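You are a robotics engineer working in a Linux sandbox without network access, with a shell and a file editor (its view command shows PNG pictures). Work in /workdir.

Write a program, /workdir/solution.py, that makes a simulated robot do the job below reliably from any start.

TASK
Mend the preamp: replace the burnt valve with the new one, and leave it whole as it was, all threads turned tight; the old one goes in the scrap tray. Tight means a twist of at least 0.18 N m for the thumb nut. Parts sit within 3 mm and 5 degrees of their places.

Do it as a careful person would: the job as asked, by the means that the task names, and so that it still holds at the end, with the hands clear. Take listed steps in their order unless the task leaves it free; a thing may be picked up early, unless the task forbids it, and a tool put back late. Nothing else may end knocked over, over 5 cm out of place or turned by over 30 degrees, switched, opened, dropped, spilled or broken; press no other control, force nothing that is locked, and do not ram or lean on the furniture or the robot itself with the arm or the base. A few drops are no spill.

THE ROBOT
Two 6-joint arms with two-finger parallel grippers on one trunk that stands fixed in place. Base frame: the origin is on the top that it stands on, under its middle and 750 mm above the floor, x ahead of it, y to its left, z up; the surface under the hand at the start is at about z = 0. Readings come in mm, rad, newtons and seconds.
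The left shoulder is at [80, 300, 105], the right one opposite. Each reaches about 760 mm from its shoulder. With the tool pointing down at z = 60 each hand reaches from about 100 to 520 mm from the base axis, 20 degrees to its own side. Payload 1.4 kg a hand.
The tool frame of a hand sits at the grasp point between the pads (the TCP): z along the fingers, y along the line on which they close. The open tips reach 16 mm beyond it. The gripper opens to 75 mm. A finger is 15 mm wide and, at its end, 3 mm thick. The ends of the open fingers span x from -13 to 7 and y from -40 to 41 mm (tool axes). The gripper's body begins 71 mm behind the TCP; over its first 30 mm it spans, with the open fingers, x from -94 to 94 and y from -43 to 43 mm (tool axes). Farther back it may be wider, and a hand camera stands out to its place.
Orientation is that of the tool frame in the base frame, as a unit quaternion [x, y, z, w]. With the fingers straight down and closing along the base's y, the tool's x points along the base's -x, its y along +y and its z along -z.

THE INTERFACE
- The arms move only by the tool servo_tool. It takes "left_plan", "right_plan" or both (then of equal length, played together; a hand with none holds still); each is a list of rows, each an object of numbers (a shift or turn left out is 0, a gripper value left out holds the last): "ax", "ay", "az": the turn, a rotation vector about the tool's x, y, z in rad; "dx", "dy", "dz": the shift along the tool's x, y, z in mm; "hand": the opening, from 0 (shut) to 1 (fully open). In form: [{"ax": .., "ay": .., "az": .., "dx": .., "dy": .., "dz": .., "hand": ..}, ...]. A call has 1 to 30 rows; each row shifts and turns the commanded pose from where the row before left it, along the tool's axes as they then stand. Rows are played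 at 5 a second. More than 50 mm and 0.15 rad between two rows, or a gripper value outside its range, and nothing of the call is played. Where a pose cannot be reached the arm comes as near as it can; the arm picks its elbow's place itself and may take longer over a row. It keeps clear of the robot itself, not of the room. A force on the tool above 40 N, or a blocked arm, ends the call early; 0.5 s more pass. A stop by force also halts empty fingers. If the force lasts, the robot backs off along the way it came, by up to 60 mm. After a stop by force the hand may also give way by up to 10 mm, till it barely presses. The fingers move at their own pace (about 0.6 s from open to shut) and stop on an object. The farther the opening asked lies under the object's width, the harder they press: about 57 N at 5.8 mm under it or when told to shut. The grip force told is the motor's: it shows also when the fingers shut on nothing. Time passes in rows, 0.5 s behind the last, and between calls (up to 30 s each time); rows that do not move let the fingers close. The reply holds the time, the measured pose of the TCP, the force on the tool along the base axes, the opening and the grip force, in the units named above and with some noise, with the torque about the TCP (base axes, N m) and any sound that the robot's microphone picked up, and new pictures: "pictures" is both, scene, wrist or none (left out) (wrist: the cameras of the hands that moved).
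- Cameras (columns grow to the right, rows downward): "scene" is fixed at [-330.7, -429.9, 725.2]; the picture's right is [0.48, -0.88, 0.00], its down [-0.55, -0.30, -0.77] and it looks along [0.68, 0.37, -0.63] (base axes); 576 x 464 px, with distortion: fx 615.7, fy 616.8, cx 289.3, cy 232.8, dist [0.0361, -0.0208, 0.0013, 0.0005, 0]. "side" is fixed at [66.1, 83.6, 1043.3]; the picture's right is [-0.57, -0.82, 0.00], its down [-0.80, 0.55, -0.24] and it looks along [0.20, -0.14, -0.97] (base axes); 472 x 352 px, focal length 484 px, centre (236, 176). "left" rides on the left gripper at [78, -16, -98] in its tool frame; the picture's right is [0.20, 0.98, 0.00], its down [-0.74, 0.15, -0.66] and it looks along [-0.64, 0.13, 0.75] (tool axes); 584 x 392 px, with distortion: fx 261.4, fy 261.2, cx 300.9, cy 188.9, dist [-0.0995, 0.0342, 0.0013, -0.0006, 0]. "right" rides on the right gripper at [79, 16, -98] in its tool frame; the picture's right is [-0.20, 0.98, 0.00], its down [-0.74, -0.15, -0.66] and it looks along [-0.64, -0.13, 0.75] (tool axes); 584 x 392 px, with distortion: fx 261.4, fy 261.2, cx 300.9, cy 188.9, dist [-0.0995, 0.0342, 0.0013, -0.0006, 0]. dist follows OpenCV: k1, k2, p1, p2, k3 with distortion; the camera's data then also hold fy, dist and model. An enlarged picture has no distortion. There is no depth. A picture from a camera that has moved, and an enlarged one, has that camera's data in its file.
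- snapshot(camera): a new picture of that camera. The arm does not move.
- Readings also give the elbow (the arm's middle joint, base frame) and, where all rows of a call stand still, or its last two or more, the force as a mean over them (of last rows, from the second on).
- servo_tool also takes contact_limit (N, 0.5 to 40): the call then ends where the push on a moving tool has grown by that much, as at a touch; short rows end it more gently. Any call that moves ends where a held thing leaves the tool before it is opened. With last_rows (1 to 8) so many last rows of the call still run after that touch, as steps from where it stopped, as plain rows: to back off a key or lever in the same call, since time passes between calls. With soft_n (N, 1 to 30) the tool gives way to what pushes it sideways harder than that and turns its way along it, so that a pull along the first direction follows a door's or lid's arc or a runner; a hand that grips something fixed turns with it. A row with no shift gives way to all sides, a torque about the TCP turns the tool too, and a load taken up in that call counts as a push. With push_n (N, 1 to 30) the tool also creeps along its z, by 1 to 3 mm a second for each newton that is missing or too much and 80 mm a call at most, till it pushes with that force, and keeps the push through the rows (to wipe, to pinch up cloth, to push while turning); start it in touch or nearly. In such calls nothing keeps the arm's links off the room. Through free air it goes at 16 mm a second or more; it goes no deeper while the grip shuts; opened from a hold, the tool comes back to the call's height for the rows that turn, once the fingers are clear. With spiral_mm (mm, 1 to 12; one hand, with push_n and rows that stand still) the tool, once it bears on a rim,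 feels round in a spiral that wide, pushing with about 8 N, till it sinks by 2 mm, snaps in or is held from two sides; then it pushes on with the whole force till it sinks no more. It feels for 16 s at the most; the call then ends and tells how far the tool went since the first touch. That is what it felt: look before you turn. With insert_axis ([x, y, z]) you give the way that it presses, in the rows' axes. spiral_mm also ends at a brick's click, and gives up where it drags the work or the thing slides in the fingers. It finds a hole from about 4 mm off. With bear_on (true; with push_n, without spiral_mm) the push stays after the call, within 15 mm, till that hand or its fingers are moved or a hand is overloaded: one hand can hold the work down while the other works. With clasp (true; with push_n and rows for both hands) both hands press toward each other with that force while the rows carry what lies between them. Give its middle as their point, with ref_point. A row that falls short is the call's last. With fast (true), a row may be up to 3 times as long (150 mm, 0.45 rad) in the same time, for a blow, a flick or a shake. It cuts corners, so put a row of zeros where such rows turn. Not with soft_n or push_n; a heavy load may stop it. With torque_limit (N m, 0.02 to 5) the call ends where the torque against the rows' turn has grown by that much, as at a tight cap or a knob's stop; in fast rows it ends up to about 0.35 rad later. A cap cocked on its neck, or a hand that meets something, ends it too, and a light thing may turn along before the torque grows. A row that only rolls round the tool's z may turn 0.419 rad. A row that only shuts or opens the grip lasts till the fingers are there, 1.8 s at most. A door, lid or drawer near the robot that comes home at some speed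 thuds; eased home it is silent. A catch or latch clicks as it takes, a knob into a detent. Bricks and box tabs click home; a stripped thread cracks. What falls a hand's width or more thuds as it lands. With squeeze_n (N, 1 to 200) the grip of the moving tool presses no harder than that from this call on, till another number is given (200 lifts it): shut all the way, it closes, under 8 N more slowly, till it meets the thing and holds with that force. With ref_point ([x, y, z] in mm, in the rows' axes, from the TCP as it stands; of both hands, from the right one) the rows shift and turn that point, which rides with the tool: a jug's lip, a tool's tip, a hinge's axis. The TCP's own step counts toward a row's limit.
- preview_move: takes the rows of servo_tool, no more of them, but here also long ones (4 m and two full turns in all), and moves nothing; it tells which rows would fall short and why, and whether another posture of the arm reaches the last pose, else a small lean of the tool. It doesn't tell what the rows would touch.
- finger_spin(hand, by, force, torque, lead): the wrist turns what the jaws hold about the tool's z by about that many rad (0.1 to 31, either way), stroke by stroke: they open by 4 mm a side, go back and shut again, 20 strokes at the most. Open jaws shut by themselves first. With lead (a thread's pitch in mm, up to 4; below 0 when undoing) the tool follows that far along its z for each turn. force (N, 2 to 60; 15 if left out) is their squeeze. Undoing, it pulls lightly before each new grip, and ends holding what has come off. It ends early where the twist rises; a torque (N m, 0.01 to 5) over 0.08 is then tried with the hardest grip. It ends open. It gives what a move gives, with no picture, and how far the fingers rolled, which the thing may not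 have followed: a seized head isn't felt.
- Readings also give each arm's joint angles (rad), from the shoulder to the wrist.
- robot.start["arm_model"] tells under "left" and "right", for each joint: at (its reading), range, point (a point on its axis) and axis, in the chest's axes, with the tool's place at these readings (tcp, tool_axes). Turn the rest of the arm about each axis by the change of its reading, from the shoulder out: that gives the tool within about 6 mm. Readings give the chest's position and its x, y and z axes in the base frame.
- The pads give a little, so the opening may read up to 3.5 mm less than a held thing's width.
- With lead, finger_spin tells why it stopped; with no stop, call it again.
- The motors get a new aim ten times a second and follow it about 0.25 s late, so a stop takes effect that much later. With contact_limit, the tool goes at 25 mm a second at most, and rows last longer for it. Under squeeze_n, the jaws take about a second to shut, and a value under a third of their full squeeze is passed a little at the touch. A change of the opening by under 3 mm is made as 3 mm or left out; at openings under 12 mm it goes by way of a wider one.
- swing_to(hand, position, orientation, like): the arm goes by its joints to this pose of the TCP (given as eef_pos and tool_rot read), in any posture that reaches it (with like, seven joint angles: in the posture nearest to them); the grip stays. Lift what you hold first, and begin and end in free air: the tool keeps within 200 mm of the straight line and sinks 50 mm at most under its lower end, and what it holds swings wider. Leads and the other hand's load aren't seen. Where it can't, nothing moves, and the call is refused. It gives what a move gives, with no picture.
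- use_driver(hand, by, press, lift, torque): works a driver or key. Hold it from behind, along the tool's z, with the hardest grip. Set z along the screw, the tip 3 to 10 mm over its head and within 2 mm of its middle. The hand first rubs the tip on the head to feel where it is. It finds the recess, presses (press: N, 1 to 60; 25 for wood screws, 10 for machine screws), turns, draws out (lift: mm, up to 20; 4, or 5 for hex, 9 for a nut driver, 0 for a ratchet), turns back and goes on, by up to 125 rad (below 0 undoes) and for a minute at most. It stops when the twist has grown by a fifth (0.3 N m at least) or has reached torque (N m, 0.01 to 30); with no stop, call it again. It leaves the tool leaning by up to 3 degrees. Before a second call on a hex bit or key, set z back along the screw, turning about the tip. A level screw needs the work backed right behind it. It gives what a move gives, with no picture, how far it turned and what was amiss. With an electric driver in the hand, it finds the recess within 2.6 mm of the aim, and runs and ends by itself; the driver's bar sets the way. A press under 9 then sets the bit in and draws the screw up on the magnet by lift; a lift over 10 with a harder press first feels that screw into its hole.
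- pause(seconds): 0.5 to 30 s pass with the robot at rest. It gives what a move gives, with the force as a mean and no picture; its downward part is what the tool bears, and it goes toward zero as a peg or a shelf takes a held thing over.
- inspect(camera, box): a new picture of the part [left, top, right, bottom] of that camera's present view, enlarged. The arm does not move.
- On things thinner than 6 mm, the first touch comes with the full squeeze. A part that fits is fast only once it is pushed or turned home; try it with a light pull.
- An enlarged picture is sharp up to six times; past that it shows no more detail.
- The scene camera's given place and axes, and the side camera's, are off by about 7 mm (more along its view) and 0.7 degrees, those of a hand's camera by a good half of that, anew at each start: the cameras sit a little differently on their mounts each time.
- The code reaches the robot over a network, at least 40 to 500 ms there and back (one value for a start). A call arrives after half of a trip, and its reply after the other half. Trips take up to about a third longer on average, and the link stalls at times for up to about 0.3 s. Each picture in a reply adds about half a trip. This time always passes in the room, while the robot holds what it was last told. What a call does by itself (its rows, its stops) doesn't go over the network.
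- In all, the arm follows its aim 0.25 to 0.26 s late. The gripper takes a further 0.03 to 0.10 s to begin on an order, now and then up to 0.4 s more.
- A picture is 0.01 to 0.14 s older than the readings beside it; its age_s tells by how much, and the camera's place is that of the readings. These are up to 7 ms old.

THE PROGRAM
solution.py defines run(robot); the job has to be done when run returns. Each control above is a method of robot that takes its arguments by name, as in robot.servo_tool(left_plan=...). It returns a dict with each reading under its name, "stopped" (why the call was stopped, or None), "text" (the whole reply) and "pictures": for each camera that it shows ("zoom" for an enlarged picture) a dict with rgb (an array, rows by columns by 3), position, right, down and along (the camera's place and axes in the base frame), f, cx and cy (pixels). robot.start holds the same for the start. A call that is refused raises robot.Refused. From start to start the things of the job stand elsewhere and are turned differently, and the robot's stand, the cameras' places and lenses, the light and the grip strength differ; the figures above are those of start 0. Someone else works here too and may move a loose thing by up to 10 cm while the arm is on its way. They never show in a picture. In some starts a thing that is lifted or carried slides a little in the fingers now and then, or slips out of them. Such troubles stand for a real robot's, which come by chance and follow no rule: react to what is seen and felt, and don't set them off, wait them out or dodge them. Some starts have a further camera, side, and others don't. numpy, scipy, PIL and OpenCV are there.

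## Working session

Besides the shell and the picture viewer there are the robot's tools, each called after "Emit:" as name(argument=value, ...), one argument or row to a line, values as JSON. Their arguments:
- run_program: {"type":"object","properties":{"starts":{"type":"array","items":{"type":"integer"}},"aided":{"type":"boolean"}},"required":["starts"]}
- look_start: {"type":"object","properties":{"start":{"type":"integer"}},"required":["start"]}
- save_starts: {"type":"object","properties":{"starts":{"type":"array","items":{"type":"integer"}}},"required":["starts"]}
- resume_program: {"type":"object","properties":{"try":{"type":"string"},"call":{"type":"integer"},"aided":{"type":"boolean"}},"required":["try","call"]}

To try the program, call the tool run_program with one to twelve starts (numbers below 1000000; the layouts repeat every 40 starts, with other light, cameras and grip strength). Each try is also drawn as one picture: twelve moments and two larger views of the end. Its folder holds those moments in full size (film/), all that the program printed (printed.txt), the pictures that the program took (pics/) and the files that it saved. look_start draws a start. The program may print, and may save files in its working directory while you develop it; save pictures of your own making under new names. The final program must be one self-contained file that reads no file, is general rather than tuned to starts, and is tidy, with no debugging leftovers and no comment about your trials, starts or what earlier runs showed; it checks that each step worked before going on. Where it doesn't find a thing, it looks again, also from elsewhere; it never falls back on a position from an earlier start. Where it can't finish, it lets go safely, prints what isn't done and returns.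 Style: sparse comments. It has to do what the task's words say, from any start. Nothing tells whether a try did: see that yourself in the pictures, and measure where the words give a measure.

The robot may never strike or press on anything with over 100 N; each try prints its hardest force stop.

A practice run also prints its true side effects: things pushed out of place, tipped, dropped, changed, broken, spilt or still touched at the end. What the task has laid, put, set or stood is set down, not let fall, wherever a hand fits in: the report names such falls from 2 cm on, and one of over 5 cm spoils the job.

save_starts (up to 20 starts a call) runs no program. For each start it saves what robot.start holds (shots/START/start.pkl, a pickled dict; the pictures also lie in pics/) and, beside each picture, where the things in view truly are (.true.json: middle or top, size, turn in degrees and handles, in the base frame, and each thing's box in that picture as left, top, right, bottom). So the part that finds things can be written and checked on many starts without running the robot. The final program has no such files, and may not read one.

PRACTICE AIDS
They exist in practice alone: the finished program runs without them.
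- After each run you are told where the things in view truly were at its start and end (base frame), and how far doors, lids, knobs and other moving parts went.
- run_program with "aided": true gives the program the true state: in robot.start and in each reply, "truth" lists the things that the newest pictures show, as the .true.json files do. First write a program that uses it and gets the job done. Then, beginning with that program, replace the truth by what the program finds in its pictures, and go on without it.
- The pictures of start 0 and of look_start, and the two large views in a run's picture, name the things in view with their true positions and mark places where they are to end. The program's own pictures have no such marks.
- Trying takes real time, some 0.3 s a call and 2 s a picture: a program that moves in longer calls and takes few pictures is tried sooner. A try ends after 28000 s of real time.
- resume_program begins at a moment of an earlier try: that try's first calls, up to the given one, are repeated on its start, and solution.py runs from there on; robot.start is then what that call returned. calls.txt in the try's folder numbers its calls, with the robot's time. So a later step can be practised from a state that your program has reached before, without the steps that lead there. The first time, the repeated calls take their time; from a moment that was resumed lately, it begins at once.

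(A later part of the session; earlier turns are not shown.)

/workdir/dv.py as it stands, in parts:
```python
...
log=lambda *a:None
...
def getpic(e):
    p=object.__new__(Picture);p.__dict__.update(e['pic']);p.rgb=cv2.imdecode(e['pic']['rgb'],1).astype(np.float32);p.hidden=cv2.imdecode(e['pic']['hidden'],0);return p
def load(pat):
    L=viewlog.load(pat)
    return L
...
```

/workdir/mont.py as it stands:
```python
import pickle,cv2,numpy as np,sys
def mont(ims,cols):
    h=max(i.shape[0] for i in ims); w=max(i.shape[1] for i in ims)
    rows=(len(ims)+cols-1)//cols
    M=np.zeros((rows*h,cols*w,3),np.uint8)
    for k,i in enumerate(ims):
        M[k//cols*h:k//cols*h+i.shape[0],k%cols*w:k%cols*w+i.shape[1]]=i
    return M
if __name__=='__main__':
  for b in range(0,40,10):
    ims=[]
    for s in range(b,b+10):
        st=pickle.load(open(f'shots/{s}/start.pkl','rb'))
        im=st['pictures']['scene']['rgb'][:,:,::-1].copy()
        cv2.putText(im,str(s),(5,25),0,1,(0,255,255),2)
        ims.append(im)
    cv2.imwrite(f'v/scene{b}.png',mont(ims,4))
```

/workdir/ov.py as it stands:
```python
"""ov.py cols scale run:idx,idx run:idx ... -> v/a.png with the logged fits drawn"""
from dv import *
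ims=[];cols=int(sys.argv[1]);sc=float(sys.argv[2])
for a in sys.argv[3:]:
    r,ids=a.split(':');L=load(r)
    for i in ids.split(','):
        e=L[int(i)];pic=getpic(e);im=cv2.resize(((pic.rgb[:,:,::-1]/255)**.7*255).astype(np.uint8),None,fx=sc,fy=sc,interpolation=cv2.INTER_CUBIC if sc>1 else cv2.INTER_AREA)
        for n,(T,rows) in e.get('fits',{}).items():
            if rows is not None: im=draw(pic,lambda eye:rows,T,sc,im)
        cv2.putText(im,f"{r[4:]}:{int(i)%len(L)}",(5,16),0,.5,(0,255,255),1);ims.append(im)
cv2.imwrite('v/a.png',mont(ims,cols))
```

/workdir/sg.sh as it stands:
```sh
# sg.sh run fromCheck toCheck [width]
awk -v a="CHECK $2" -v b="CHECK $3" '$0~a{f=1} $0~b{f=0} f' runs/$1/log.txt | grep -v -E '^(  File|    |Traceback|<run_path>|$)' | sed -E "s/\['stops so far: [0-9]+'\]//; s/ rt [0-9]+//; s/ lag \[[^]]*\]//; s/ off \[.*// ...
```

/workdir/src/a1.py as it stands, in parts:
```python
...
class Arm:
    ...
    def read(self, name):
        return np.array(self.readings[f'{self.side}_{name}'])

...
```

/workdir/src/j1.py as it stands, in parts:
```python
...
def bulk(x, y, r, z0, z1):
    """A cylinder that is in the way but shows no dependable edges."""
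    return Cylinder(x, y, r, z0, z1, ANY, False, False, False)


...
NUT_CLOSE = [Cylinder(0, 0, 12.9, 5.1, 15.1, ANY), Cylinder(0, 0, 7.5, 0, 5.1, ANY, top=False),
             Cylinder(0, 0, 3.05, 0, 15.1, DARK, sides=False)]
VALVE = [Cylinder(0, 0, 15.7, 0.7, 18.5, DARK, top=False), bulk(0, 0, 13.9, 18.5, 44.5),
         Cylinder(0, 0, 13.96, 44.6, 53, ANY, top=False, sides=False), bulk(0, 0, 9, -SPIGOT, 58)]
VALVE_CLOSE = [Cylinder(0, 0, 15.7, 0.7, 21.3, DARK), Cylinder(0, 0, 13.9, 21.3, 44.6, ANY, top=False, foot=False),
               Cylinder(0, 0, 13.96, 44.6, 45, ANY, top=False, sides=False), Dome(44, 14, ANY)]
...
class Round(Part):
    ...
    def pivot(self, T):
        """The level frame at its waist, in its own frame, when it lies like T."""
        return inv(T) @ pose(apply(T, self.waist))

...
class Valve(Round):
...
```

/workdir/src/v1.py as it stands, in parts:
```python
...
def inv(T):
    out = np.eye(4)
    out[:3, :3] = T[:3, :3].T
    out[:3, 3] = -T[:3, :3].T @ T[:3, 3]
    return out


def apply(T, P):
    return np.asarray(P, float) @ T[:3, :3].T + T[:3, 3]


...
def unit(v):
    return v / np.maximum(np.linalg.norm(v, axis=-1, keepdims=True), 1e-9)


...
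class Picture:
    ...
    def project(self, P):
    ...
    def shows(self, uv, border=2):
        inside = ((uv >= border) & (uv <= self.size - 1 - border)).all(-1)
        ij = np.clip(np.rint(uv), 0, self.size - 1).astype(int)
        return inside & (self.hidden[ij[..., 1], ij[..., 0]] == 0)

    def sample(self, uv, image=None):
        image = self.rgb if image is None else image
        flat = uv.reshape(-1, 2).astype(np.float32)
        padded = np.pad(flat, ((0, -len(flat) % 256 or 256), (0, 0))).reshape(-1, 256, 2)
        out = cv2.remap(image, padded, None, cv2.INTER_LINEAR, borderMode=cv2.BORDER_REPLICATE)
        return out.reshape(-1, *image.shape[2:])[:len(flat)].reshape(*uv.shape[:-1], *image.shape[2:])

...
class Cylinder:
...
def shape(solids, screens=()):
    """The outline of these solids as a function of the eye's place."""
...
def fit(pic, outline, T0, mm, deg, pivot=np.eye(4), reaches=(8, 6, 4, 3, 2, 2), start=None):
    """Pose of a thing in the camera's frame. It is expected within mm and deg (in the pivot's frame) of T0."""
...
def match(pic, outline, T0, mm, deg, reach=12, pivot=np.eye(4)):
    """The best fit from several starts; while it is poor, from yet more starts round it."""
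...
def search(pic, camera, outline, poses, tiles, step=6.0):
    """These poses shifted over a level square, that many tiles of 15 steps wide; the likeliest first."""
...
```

View /workdir/v/a.png

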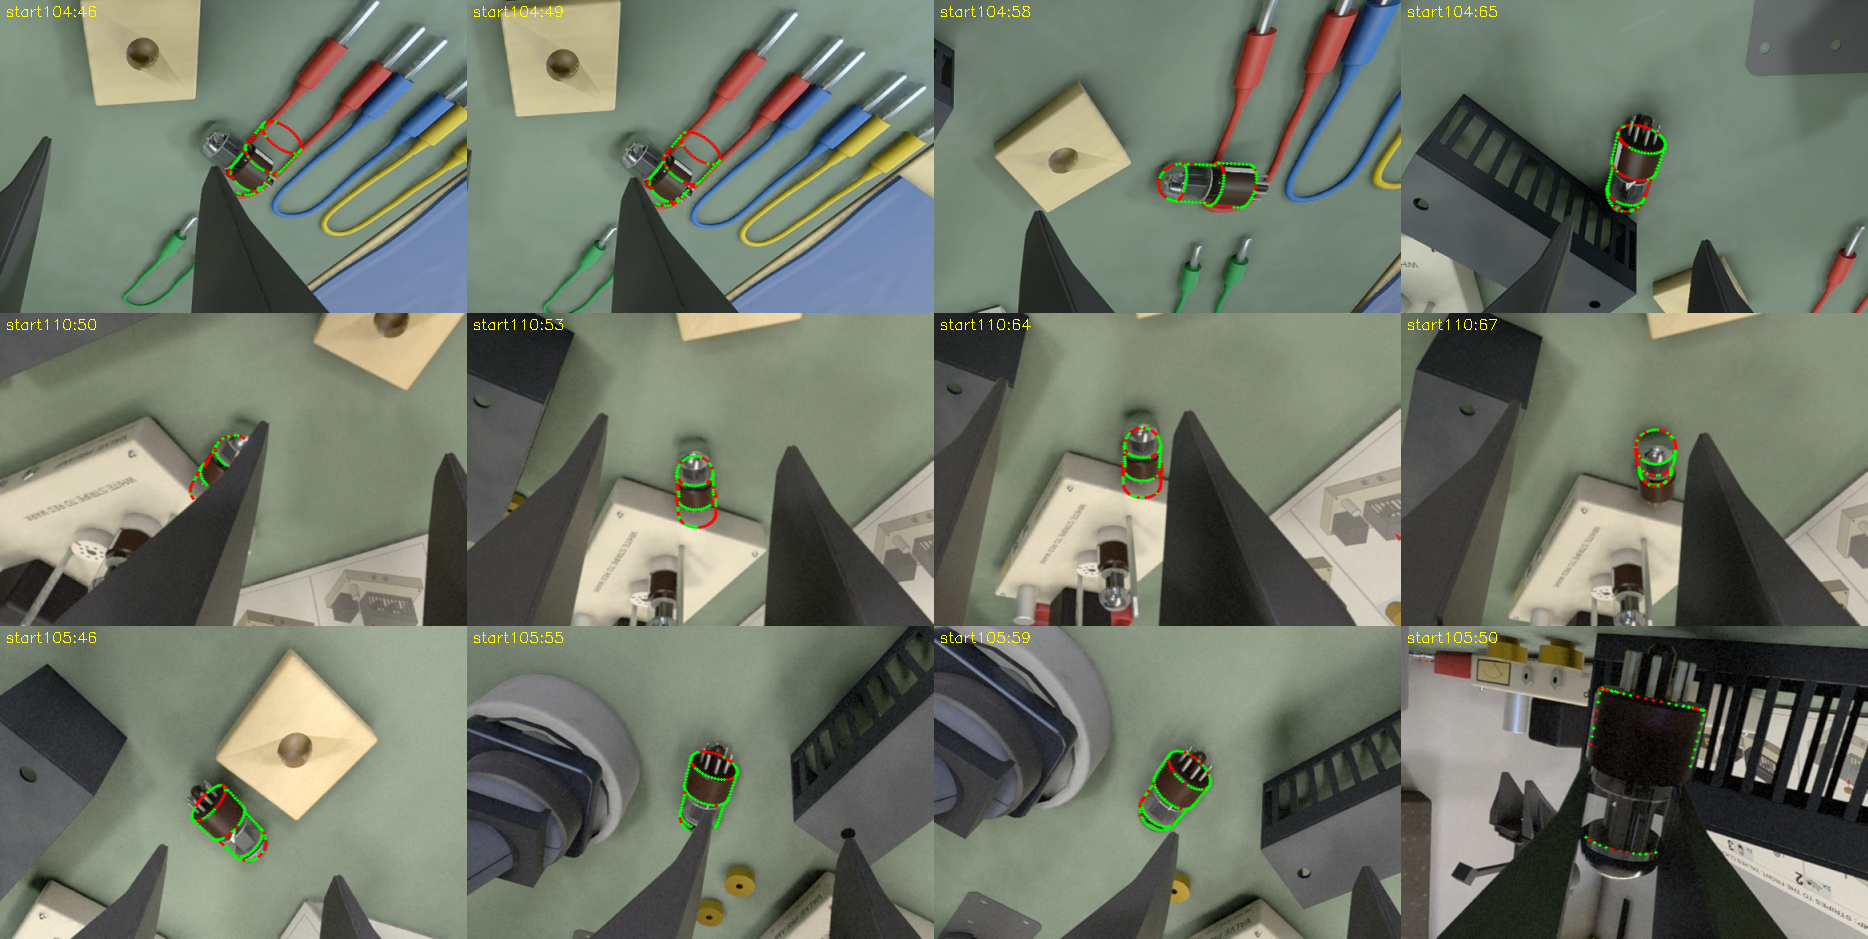

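```bash
cd /workdir && sh sg.sh 019_start105 laid plugged 140 | awk '/^spot/{f=1} f' | head -16; sh sg.sh 019_start104 laid plugged 140 | awk '/^spot/{f=1} f' | head -14; echo; sh sg.sh 019_start112 tight1 tight0 150 | grep -B7 -A1 "^TROUBLE.*slipped" | grep -v "^travel\|^miss"; python3 ov.py 4 0.8 019_start112:133,134,138,139,144,145,150,151
```

```text
spot new valve [90. 75.] -52.402019175200714 gap 28.249036449977464
travel left [87.74 78.27 72.84] height 143 gap 16
 206 left_=22 t 451.6 [87.2 81.5 68.8] F [ 0.8 -0.2 0.3] T [ 0.06 -0.02 -0.01] w 27.8 31.8 
miss 5.2
in hand new valve 50 10 0.81 52 [-4.09 0.2 35.23] axis [-53.36 -0.54]
 208 left_=3 t 454.0 [87.3 81.8 55.6] F [-0.9 3.1 5.6] T [ 0.65 0.43 -0.16] w 27.8 32.0 
miss 3.6
 209 left_=6 t 456.0 [79.1 75.1 54.7] F [ 0.5 9.1 27.6] T [ 3.91 2.38 -0.97] w 27.8 32.1 
 210 left_=1 t 457.1 [80.1 75.5 55.5] F [ 0.9 -0.8 3.4] T [ 0.46 0.28 -0.11] w 27.8 31.9 
 211 left_=1 squee=200 t 458.2 [79.3 75.5 55.4] F [ 1.8 -0.4 2.8] T [ 0.44 0.27 -0.22] w 45.8 0.0 
 212 left_=7 t 460.4 [ 81. 77.2 106.6] F [-0.1 -0.7 -1.5] T [-0.03 0. 0.01] w 45.8 0.2 
miss 2.9
see new valve left 51 0.43 24 [82.45 73.76 20.14] -55.70 tool in it [-3.7 0.76 86.42]
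vantage [110. 100. 165.] -75.95701267858382 0.6249354706841297
travel left [110. 100. 165.] height 136 gap 14
 214 left_=13 t 466.4 [110.8 99.8 163.3] F [-0.8 1.3 -1.5] T [-0.03 -0.05 0.04] w 45.8 0.0 
spot new valve [120. 135.] -10.005735042190064 gap 32.67813715050738
travel left [123.66 134.5 74.6 ] height 175 gap 16
 214 left_=28 t 483.6 [122.5 134.7 74. ] F [0.5 0. 0.1] T [ 0.04 -0.01 0.04] w 27.7 33.1 
miss 1.4
in hand new valve 62 11 0.58 38 [-10.3 -0.08 32.62] axis [-56.89 0.51]
 216 left_=3 t 486.7 [125.5 136. 56. ] F [-1.6 0.3 -0.5] T [ 0.01 -0.02 0.06] w 27.7 33.4 
miss 2.7
 217 left_=6 t 488.6 [127.1 133.9 50.6] F [-1. 0.1 5.6] T [0.04 0.15 0.05] w 27.6 32.9 
 218 left_=1 t 489.6 [127.6 133.6 51.3] F [-0.7 -0.4 2.8] T [ 0.03 0.01 -0.01] w 27.6 32.6 
 219 left_=1 squee=200 t 490.7 [128.1 136. 48.9] F [0.9 0. 0.8] T [ 0.02 0.03 -0.03] w 45.6 0.1 
 220 left_=7 t 493.0 [128.4 133.2 106.9] F [ 0.8 -2. 0.1] T [-0.02 -0.02 -0.01] w 45.6 0.0 
miss 3.0
see new valve left 63 0.38 14 [123.87 134.36 17.28] -10.15 tool in it [ 4.67 -0.39 89.6 ]
vantage [110. 140. 165.] -12.635774577008211 0.6455446736850701

in hand thumb nut 134 11 0.29 12 [-2.71 1.69 18.9 ] axis [19.58 -0.32]
 488 right=7 t 945.7 [ 264.7 -147.9 88.8] F [ 0.2 -0.1 -1.6] T [ 0.04 -0.05 0.01] w 25.5 52.8 
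spot thumb nut [ 135. -105.] 68.99791991795372 gap 38.60850870905035
 489 right=22 t 950.4 [ 172.6 -115. 142.1] F [-1. -2.3 -1.6] T [0.02 0. 0.02] w 0.0 40.8 stopped in row 13 (right hand): the held thing left the tool;
 490 secon=1 t 952.0 [ 173. -115.3 142.5] F [-0.3 0.4 1.2] T [ 0.04 0. -0.01] w 0.0 40.6 
TROUBLE Trouble('a thing slipped out of the fingers')
SLIP thumb nut [ 172.42 -114.94 123.35]
--
in hand thumb nut 139 10 0.97 38 [ 4.9 -1.85 -2.71] axis [36.43 0.36]
 507 right=7 t 982.2 [172.6 -51.5 49.8] F [ 0.6 -0.6 -2.6] T [0.03 0.01 0.01] w 25.8 53.0 
spot thumb nut [ 180. -135.] 114.01185191092468 gap 34.653785736586286
 508 right=21 t 987.3 [ 177.6 -107.2 84.5] F [-0.2 -2.3 -0.5] T [ 0.02 -0.02 0.02] w 0.0 40.8 stopped in row 15 (right hand): the held thing left the 
 509 secon=1 t 988.9 [ 177.4 -107.1 84.4] F [ 0.1 -0.2 0. ] T [-0.01 -0.01 0.03] w 0.0 41.0 
TROUBLE Trouble('a thing slipped out of the fingers')
SLIP thumb nut [ 179.4 -106.8 78.89]
--
in hand thumb nut 151 10 0.97 31 [-9.29 -0.32 9.84] axis [-57.29 -0.27]
 549 right=7 t 1068.0 [ 175.1 -146.7 54.5] F [-0.4 0.1 -1.8] T [ 0.02 -0.01 0.02] w 25.2 52.5 
spot thumb nut [135. -90.] 100.37900623512829 gap 35.495832756032
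 550 right=29 t 1071.2 [ 169.9 -141. 114.9] F [ 0.6 -0.4 1. ] T [ 0. 0.02 -0.05] w 0.0 37.3 stopped in row 5 (right hand): the held thing left the too
 551 secon=1 t 1072.8 [ 170.5 -141.4 114.8] F [ 0.4 -1. -0.1] T [0.02 0.01 0.01] w 0.0 37.1 
TROUBLE Trouble('a thing slipped out of the fingers')
SLIP thumb nut [ 165.01 -132.71 105.99]
```

View /workdir/v/a.png

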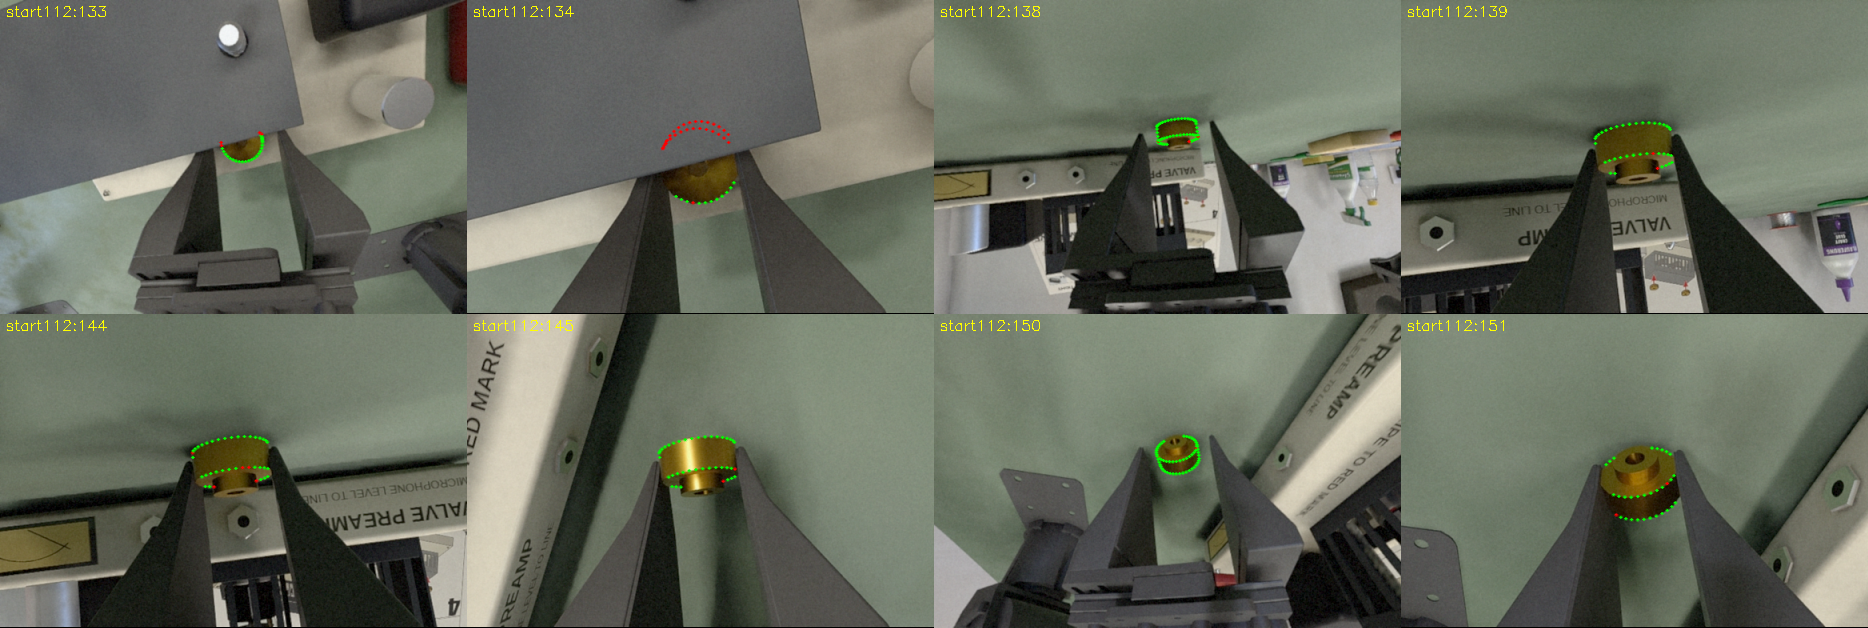

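```bash
cd /workdir && cat ov.py viewlog.py | head -50; cat > t_col.py <<'E'
from dv import *
import re
def fits(d):
    out={}
    with open(d+'/fits.pkl','rb') as f:
        while True:
            try: i,n,(T,r),h=pickle.load(f);out[i,n]=T
            except EOFError: return out
def tints(pic,T,r,zs):
    eye=inv(T)[:3,3];a=np.arange(24)*np.pi/12;n=np.column_stack([np.cos(a),np.sin(a),0*a])
    P=np.vstack([n*r+Z*z for z in zs]);N=np.vstack([n]*len(zs))
    P=P[(unit(eye-P)*N).sum(1)>0.25];uv=pic.project(apply(T,P));uv=uv[pic.shows(uv)]
    if len(uv)<3: return None
    c=pic.sample(uv)+5;m=np.median(c,0)
    return np.r_[(m[0]-m[1])/(m[0]+m[1]),(m[0]-m[2])/(m[0]+m[2]),m.mean()/np.median(pic.rgb)]
A={'valve':[],'nut':[]}
for d in sorted(glob.glob('runs/016*'))+sorted(glob.glob('runs/019*')):
    L=load(d[5:]);F=fits(d)
    for l in open(d+'/log.txt'):
        m=re.match(r'(in hand|identify|measure) (thumb nut|new valve|valve) (\d+) (?:\d+ )?([01]\.\d+) (\d+)',l)
        if not m: continue
        k='nut' if 'nut' in m[2] else 'valve';i=int(m[3])
        if m[1]!='identify' and (float(m[4])<0.8 or i%2): continue
        t=tints(getpic(L[i]),F[i,m[2]],*((12.7,(8,10,12)) if k=='nut' else (15.5,(5,10,15))))
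        if t is None: continue
        if m[1]=='identify':
            if float(m[4])>0.55: print(d[14:],i,k,m[4],t,end=' | ')
        else: A[k].append(t)
for k,v in A.items(): print('\n',k,len(v),'\n',np.percentile(v,[0,3,50,97,100],axis=0))
E
python3 t_col.py
```

```text
"""ov.py cols scale run:idx,idx run:idx ... -> v/a.png with the logged fits drawn"""
from dv import *
ims=[];cols=int(sys.argv[1]);sc=float(sys.argv[2])
for a in sys.argv[3:]:
    r,ids=a.split(':');L=load(r)
    for i in ids.split(','):
        e=L[int(i)];pic=getpic(e);im=cv2.resize(((pic.rgb[:,:,::-1]/255)**.7*255).astype(np.uint8),None,fx=sc,fy=sc,interpolation=cv2.INTER_CUBIC if sc>1 else cv2.INTER_AREA)
        for n,(T,rows) in e.get('fits',{}).items():
            if rows is not None: im=draw(pic,lambda eye:rows,T,sc,im)
        cv2.putText(im,f"{r[4:]}:{int(i)%len(L)}",(5,16),0,.5,(0,255,255),1);ims.append(im)
cv2.imwrite('v/a.png',mont(ims,cols))
import sys,pickle,glob
from mont import *
def load(pat):
    d=sorted(glob.glob(f'/workdir/runs/{pat}*'))[0];L=[]
    with open(d+'/pics.pkl','rb') as f:
        while True:
            try:L.append(pickle.load(f))
            except Exception:break
    try:
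        with open(d+'/fits.pkl','rb') as f:
            while True:
                x=pickle.load(f);i,n,T=x[:3]
                if len(x)>3:L[i]['pic']['hidden']=x[3]
                L[i].setdefault('fits',{})[n]=T
    except Exception:pass
    return L
def image(e): return cv2.imdecode(e['pic']['rgb'],1)
if __name__=='__main__':
    ims=[]
    for pat in sys.argv[1].split(','):
        L=load(pat);sel=sys.argv[3:]
        for i,e in enumerate(L):
            if sel and e['tag'] not in sel and str(i) not in sel and str(i-len(L)) not in sel: continue
            im=((image(e)[:,:,::-1]/255)**0.75*255).astype(np.uint8).copy(); cv2.putText(im,f"{i} {e['tag']}",(5,20),0,.7,(0,255,255),2); ims.append(im)
    cv2.imwrite('v/a.png',mont(ims,int(sys.argv[2])))
    print(len(L),len(ims))
104 13 nut 0.97 [0.06 0.59 0.44] | 104 58 valve 0.68 [0.08 0.19 0.45] | 104 65 valve 0.67 [0.09 0.21 0.36] | 104 74 valve 0.74 [0.15 0.3  0.28] | 104 81 valve 0.68 [0.17 0.3  0.34] | 104 89 valve 0.75 [0.17 0.3  0.33] | 104 97 valve 0.62 [0.09 0.21 0.36] | 104 100 valve 0.77 [0.18 0.36 0.25] | 104 109 valve 0.69 [0.17 0.3  0.34] | 104 117 valve 0.70 [0.16 0.27 0.35] | 104 126 valve 0.78 [0.14 0.28 0.31] | 104 134 valve 0.72 [0.16 0.31 0.3 ] | 104 137 valve 0.56 [-0.08 -0.11  0.34] | 104 139 valve 0.73 [0.18 0.31 0.31] | 104 141 valve 0.57 [-0.06 -0.07  0.53] | 104 144 valve 0.74 [0.17 0.32 0.3 ] | 104 148 valve 0.69 [0.18 0.31 0.3 ] | 104 153 valve 0.71 [0.19 0.31 0.3 ] | 104 156 valve 0.71 [0.18 0.29 0.31] | 104 158 valve 0.60 [-0.06 -0.07  0.53] | 104 162 valve 0.74 [0.18 0.3  0.31] | 105 13 nut 0.92 [0.08 0.66 0.4 ] | 105 46 valve 0.74 [0.2  0.35 0.32] | 105 55 valve 0.82 [0.21 0.38 0.41] | 105 59 valve 0.81 [0.26 0.42 0.37] | 105 63 valve 0.77 [0.24 0.41 0.38] | 105 67 valve 0.78 [0.22 0.4  0.37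] | 105 71 valve 0.63 [ 0.  -0.   1.9] | 105 80 valve 0.70 [0.06 0.18 0.48] | 105 86 valve 0.60 [-0.04  0.05  0.83] | 105 94 valve 0.56 [0.02 0.02 0.25] | 105 98 valve 0.58 [-0.02 -0.01  0.22] | 105 100 valve 0.70 [0.1  0.25 0.28] | 105 104 valve 0.70 [0.11 0.24 0.3 ] | 105 106 valve 0.60 [ 0.02 -0.01  0.39] | 105 108 valve 0.70 [0.12 0.24 0.3 ] | 105 116 valve 0.93 [0.04 0.15 1.09] | 105 119 valve 0.76 [0.02 0.04 0.43] | 110 13 nut 0.95 [0.1  0.64 0.46] | 110 21 nut 0.93 [0.08 0.6  0.49] | 110 49 valve 0.59 [0.2  0.36 0.21] | 110 50 valve 0.58 [0.05 0.13 0.91] | 110 53 valve 0.59 [0.04 0.11 1.07] | 110 60 valve 0.57 [0.02 0.07 1.14] | 110 66 valve 0.56 [0.03 0.12 1.13] | 110 67 valve 0.57 [0.02 0.09 0.53] | 110 70 valve 0.56 [0.03 0.07 0.52] | 110 71 valve 0.58 [0.04 0.16 0.88] | 110 85 valve 0.94 [-0.01  0.02  0.18] | 110 86 valve 0.68 [-0.05  0.07  0.75] | 110 92 valve 0.86 [-0.07  0.05  0.86] | 110 95 valve 0.61 [0.03 0.08 0.42] | 110 110 valve 0.67 [ 0.25 -0.15  0.91] | 110 113 valve 0.60 [0.02 0.06 0.29] | 110 114 valve 0.63 [0.07 0.08 0.5 ] | 110 117 valve 0.62 [0.04 0.05 0.28] | 110 119 valve 0.62 [0.06 0.06 0.49] | 110 124 valve 0.56 [-0.01  0.03  0.29] | 110 125 valve 0.65 [0.05 0.08 0.5 ] | 110 128 valve 0.56 [-0.02  0.01  0.3 ] | 110 129 valve 0.59 [-0.32  0.18  1.16] | 110 130 valve 0.56 [-0.02  0.02  0.26] | 110 131 valve 0.57 [0.01 0.03 1.55] | 110 135 valve 0.62 [0.07 0.08 0.47] | 110 136 valve 0.58 [-0.19  0.24  0.7 ] | 110 137 valve 0.57 [-0.01  0.02  0.27] | 110 142 valve 0.67 [0.07 0.07 0.47] | 110 145 valve 0.59 [-0.05  0.    0.3 ] | 110 146 valve 0.62 [0.08 0.12 0.52] | 110 153 valve 0.66 [0.04 0.04 0.47] | 112 21 nut 0.59 [0.12 0.58 1.74] | 112 22 nut 0.78 [0.07 0.24 1.6 ] | 112 25 nut 0.89 [0.18 0.78 0.76] | 112 30 nut 0.93 [0.16 0.63 0.97] | 112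 37 nut 0.91 [0.17 0.7  0.67] | 112 53 valve 0.58 [0.03 0.14 1.32] | 112 54 valve 0.79 [0.27 0.4  0.44] | 112 92 nut 0.76 [-0.04 -0.07  0.29] | 112 94 nut 0.96 [0.05 0.56 0.42] | 112 101 nut 0.92 [0.07 0.58 0.59] | 112 131 nut 1.00 [0.15 0.67 0.83] | 112 136 nut 0.89 [0.07 0.7  0.37] | 112 141 nut 0.84 [0.05 0.57 0.37] | 112 148 nut 0.98 [0.14 0.71 0.6 ] | 112 153 nut 0.76 [-0.03  0.02  0.11] | 112 156 nut 0.63 [-0.05  0.01  1.25] | 112 160 nut 0.60 [0.05 0.14 1.66] | 112 162 nut 0.62 [-0.07  0.04  0.6 ] | 112 168 nut 0.59 [0.18 0.4  0.46] | 112 174 nut 0.59 [-0.06 -0.02  0.79] | 112 175 nut 0.58 [0.1  0.57 0.95] | 112 176 nut 0.68 [-0.06 -0.03  0.73] | 112 180 nut 0.62 [-0.05  0.28  0.76] | 112 191 nut 0.68 [0.54 0.28 0.68] | 112 195 nut 0.60 [-0.01  0.06  0.23] | 112 196 nut 0.57 [-0.02 -0.04  0.79] | 112 198 nut 0.62 [-0.01  0.08  0.36] | 112 199 nut 0.67 [-0.05  0.02  1.16] | 
 valve 82 
 [[-0.05 -0.    0.12]
 [-0.02  0.01  0.16]
 [ 0.03  0.13  0.5 ]
 [ 0.21  0.47  0.73]
 [ 0.25  0.5   0.83]]

 nut 214 
 [[0.02 0.45 0.27]
 [0.06 0.55 0.3 ]
 [0.15 0.68 0.42]
 [0.24 0.75 0.68]
 [0.26 0.79 1.08]]
```

```bash
cd /workdir && python3 ov.py 4 0.8 019_start104:59,60,61,62 019_start105:47,48,116 019_start112:21,22,25,152 019_start110:85; grep -h "^see valve right" runs/019*/log.txt | cut -c1-70
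```

```text
see valve right 38 0.63 46 [ 279.63 -381.36   23.32] 176.68 tool in it
see valve right 38 0.66 48 [ 243.45 -382.29   22.71] -179.28 tool in i
see valve right 38 0.67 49 [ 315.34 -378.22   21.34] 179.95 tool in it
```

View /workdir/v/a.png

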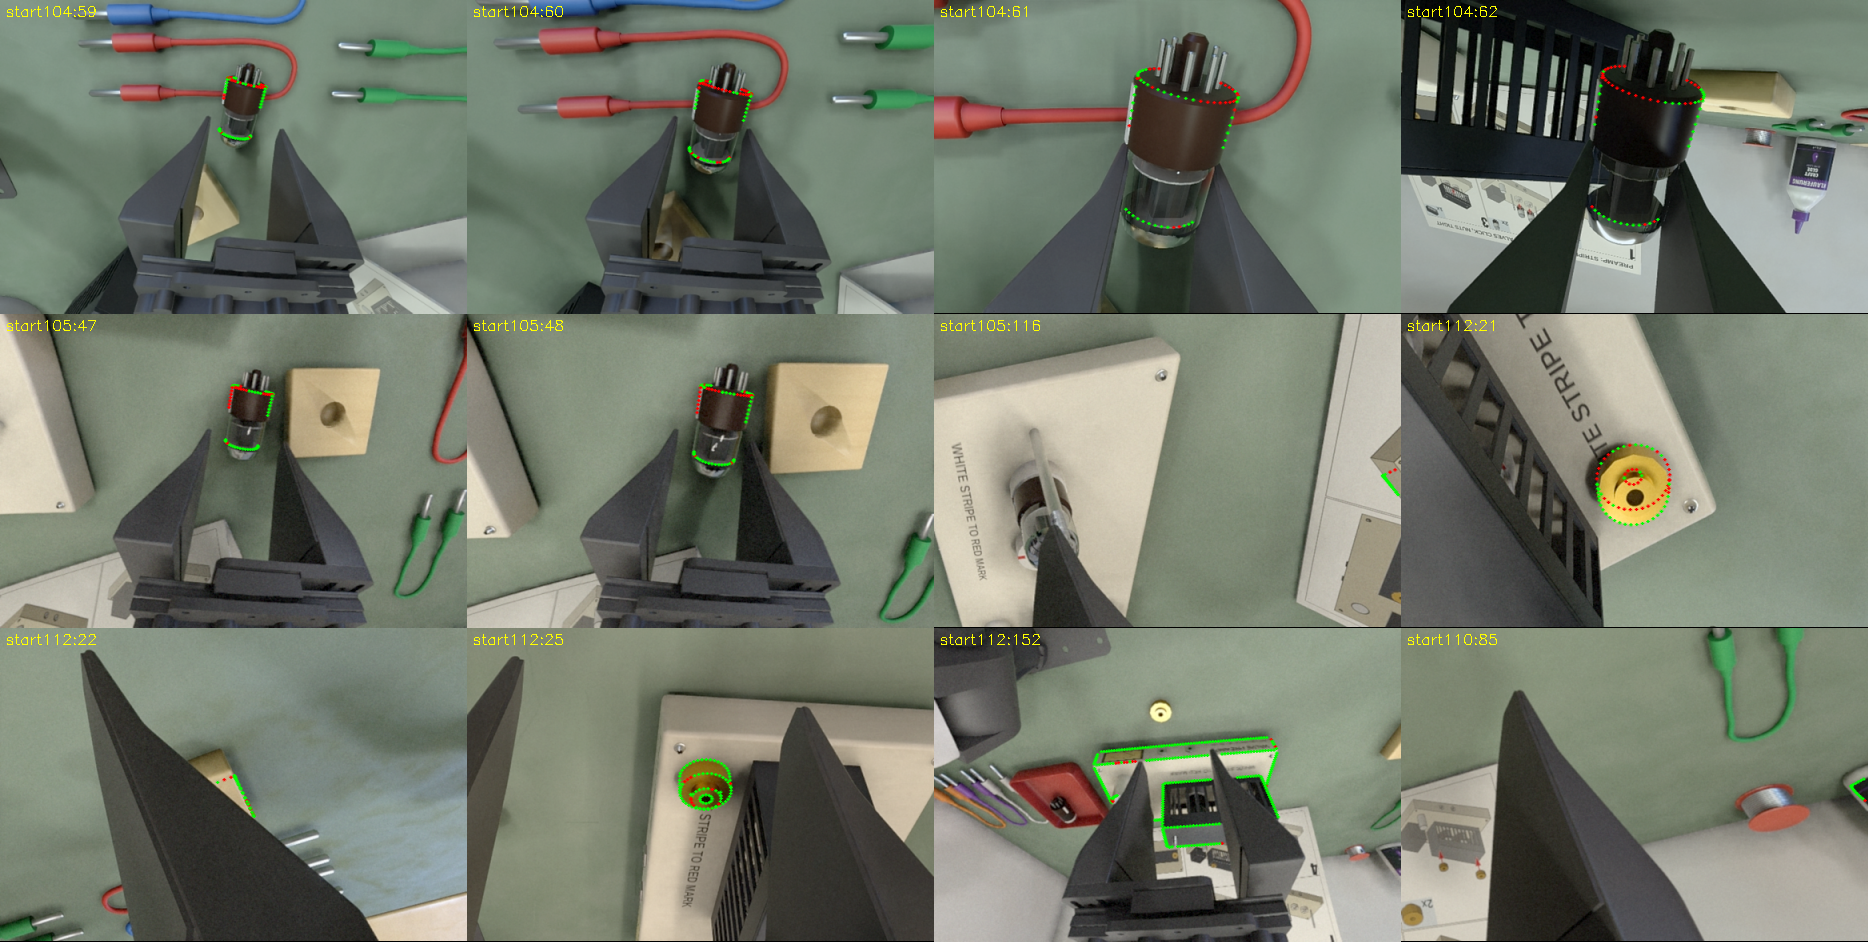

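```bash
cd /workdir && cat > t_var.py <<'E'
from dv import *
import re
R={}
def NUTc(c,r=13.0): return [Cylinder(0, 0, r, 5.1, 15.1, c), bulk(0, 0, 7, 0, 5)]
V={'b.6':NUTc((.6,0,-1)),'b.85':NUTc((.85,0,-1)),'b1':NUTc((1,0,-1)),'close':NUT_CLOSE}
for d in sorted(glob.glob('runs/016*'))+sorted(glob.glob('runs/019*')):
    L=load(d[5:])
    for l in open(d+'/log.txt'):
        m=re.match(r'see (thumb nut|valve|new valve) \w+ (\d+) ([01]\.\d+) (\d+)',l) or re.match(r'measure (thumb nut) (\d+) ([01]\.\d+) (\d+)',l)
        if not m or float(m[3])<0.45: continue
        e=L[int(m[2])];T,rows=e['fits'][m[1]];pic=getpic(e);cam=e['tool']@e['mount']
        if 'nut' in m[1]:
            if l[0]=='m' and int(m[2])%3 or (cam@T)[2,2]<.9: continue
            for k,s in V.items():
                f=fit(pic,shape(s),T,(15,15,3) if l[0]=='s' else (.5,.5,4),(1,1,.1))
                R.setdefault(l[:3]+' '+k,[]).append((f.share,f.count,(cam@f.T)[2,3] if l[0]=='s' else (inv(T)@f.T)[2,3]))
        else:
            th=Valve('v',VALVE)
            for k,s in (('solids',VALVE),('close',VALVE_CLOSE)):
                f=match(pic,shape(s),T,(15,15,3),(1,1,10),12,th.pivot(cam@T))
                R.setdefault('valve '+k,[]).append((f.share,f.count,(inv(T)@f.T)[2,3]))
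for k,v in sorted(R.items()):
    v=np.array(v);print('%-14s n=%d share'%(k,len(v)),np.percentile(v[:,0],[0,5,20,50]),'count',np.percentile(v[:,1],[0,50]),'z',np.percentile(v[:,2],[5,50,95]))
E
python3 t_var.py
```

```text
mea b.6        n=143 share [0.62 0.71 0.8  0.84] count [40. 54.] z [0.02 0.22 0.5 ]
mea b.85       n=143 share [0.69 0.77 0.86 0.91] count [44. 58.] z [-0.03  0.21  0.53]
mea b1         n=143 share [0.58 0.66 0.78 0.88] count [37. 57.] z [-0.38  0.07  0.46]
mea close      n=143 share [0.45 0.55 0.61 0.73] count [33. 55.] z [0.14 0.36 0.58]
see b.6        n=86 share [0.39 0.75 0.84 0.91] count [24. 58.] z [1.15 3.01 4.59]
see b.85       n=86 share [0.39 0.76 0.84 0.89] count [24. 58.] z [1.02 2.76 4.24]
see b1         n=86 share [0.37 0.65 0.81 0.88] count [23. 56.] z [0.72 2.51 3.86]
see close      n=86 share [0.41 0.77 0.85 0.91] count [30. 68.] z [2.24 4.2  5.72]
valve close    n=25 share [0.36 0.41 0.58 0.64] count [42. 83.] z [-2.02 -0.2   6.77]
valve solids   n=25 share [0.44 0.55 0.62 0.67] count [32. 48.] z [-1.19 -0.08  2.21]
```

```bash
cd /workdir && python3 - <<'E'
import glob,re,numpy as np
out=[];o2=[]
for d in sorted(glob.glob('runs/016*')):
    t=open(d+'/log.txt').read().split('\n')
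    for i,l in enumerate(t):
        if l.startswith('spot thumb nut'):
            blk=t[i:i+16]
            h=[x for x in blk if x.startswith('in hand')];s=[x for x in blk if x.startswith('see thumb')];g=[k for k,x in enumerate(blk) if 'squee=' in x]
            if not(h and s and g):continue
            v=lambda x:np.array(re.search(r'\[([^\]]*)\]',x)[1].split(),float)
            out.append((v(blk[g[0]-2])[2]-v(h[0])[2],v(blk[g[0]-1])[2]-v(h[0])[2],v(s[0])[2],v(h[0])[2]))
    ph=''
    for l in t:
        if l.startswith('CHECK'):ph=l.split()[1];first=True
        if ph in('caged','tight1') and l.startswith('in hand thumb') and first: o2.append(np.array(re.search(r'\[([^\]]*)\]',l)[1].split(),float));first=False
np.set_printoptions(precision=1,suppress=True,linewidth=200)
print(np.array(out).T);print(np.array(o2).T)
E
```

```text
[[ 1.6  2.1  2.   1.7  2.5  2.5  1.6  2.7  1.4  1.7  2.4  2.3  2.6  1.2  1.8  2.   1.2  1.   2.7  2.9  1.8  0.6  2.1  1.2]
 [ 1.7  2.6  2.5  2.4  3.1  2.9  2.2  2.8  2.2  2.2  3.   3.4  3.1  2.2  2.7  2.6  1.2  1.5  3.1  3.5  2.   1.2  2.3  1.3]
 [ 2.5  3.4  3.4  3.5  3.5  3.6  2.6  4.2  2.6  3.   3.4  3.4  3.9  2.   3.   3.   1.6  1.7  3.4  4.1  3.   2.5  3.2  2.2]
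 [19.2 18.2 18.3 18.7 18.7 19.4 19.3 17.5 19.1 20.  19.6 19.1 17.6 19.1 18.2 17.9 19.1 18.8 18.7 19.8 17.9 17.6 17.3 18.9]]
[[ 0.5 -0.1  0.1 -0.4  1.2 -0.1  1.   0.1  0.6  0.6  0.1 -0.1  0.5  0.8  0.1 -0.2  0.8 -0.9  0.8 -0.5 -0.3 -0.1 -0.2  0.8]
 [-0.4 -0.4 -0.5 -0.4 -0.4 -0.4 -0.4 -0.5 -0.5 -0.6 -0.4 -0.4 -0.4 -0.5 -0.4 -0.4 -0.4 -0.4 -0.5 -0.5 -0.5 -0.4 -0.3 -0. ]
 [19.6 18.6 19.5 19.2 19.1 19.3 18.6 19.7 19.1 18.2 18.7 19.2 19.2 19.4 19.4 19.4 18.6 18.6 19.1 19.4 17.9 18.6 19.4 18.3]]
```

```bash
cd /workdir && python3 - <<'E'
from dv import *
s=pickle.load(open('shots/0/start.pkl','rb'));ims=[]
for c in ('side','scene'):
    p=Picture(s['pictures'][c]);im=cv2.resize(p.rgb[:,:,::-1].astype(np.uint8),None,fx=1.7,fy=1.7)
    for x in range(-50,151,50):
        for y in range(-400,401,100):
            u=(p.project(apply(inv(p.stated),np.array([x,y,0.])))*1.7).astype(int);cv2.circle(im,tuple(map(int,u)),2,(0,0,255) if x==0 else (0,255,255),-1)
    ims.append(im)
h=max(i.shape[0] for i in ims)
cv2.imwrite('v/a.png',np.hstack([cv2.copyMakeBorder(i,0,h-i.shape[0],0,0,0) for i in ims]))
E
```

```text
(no output)
```

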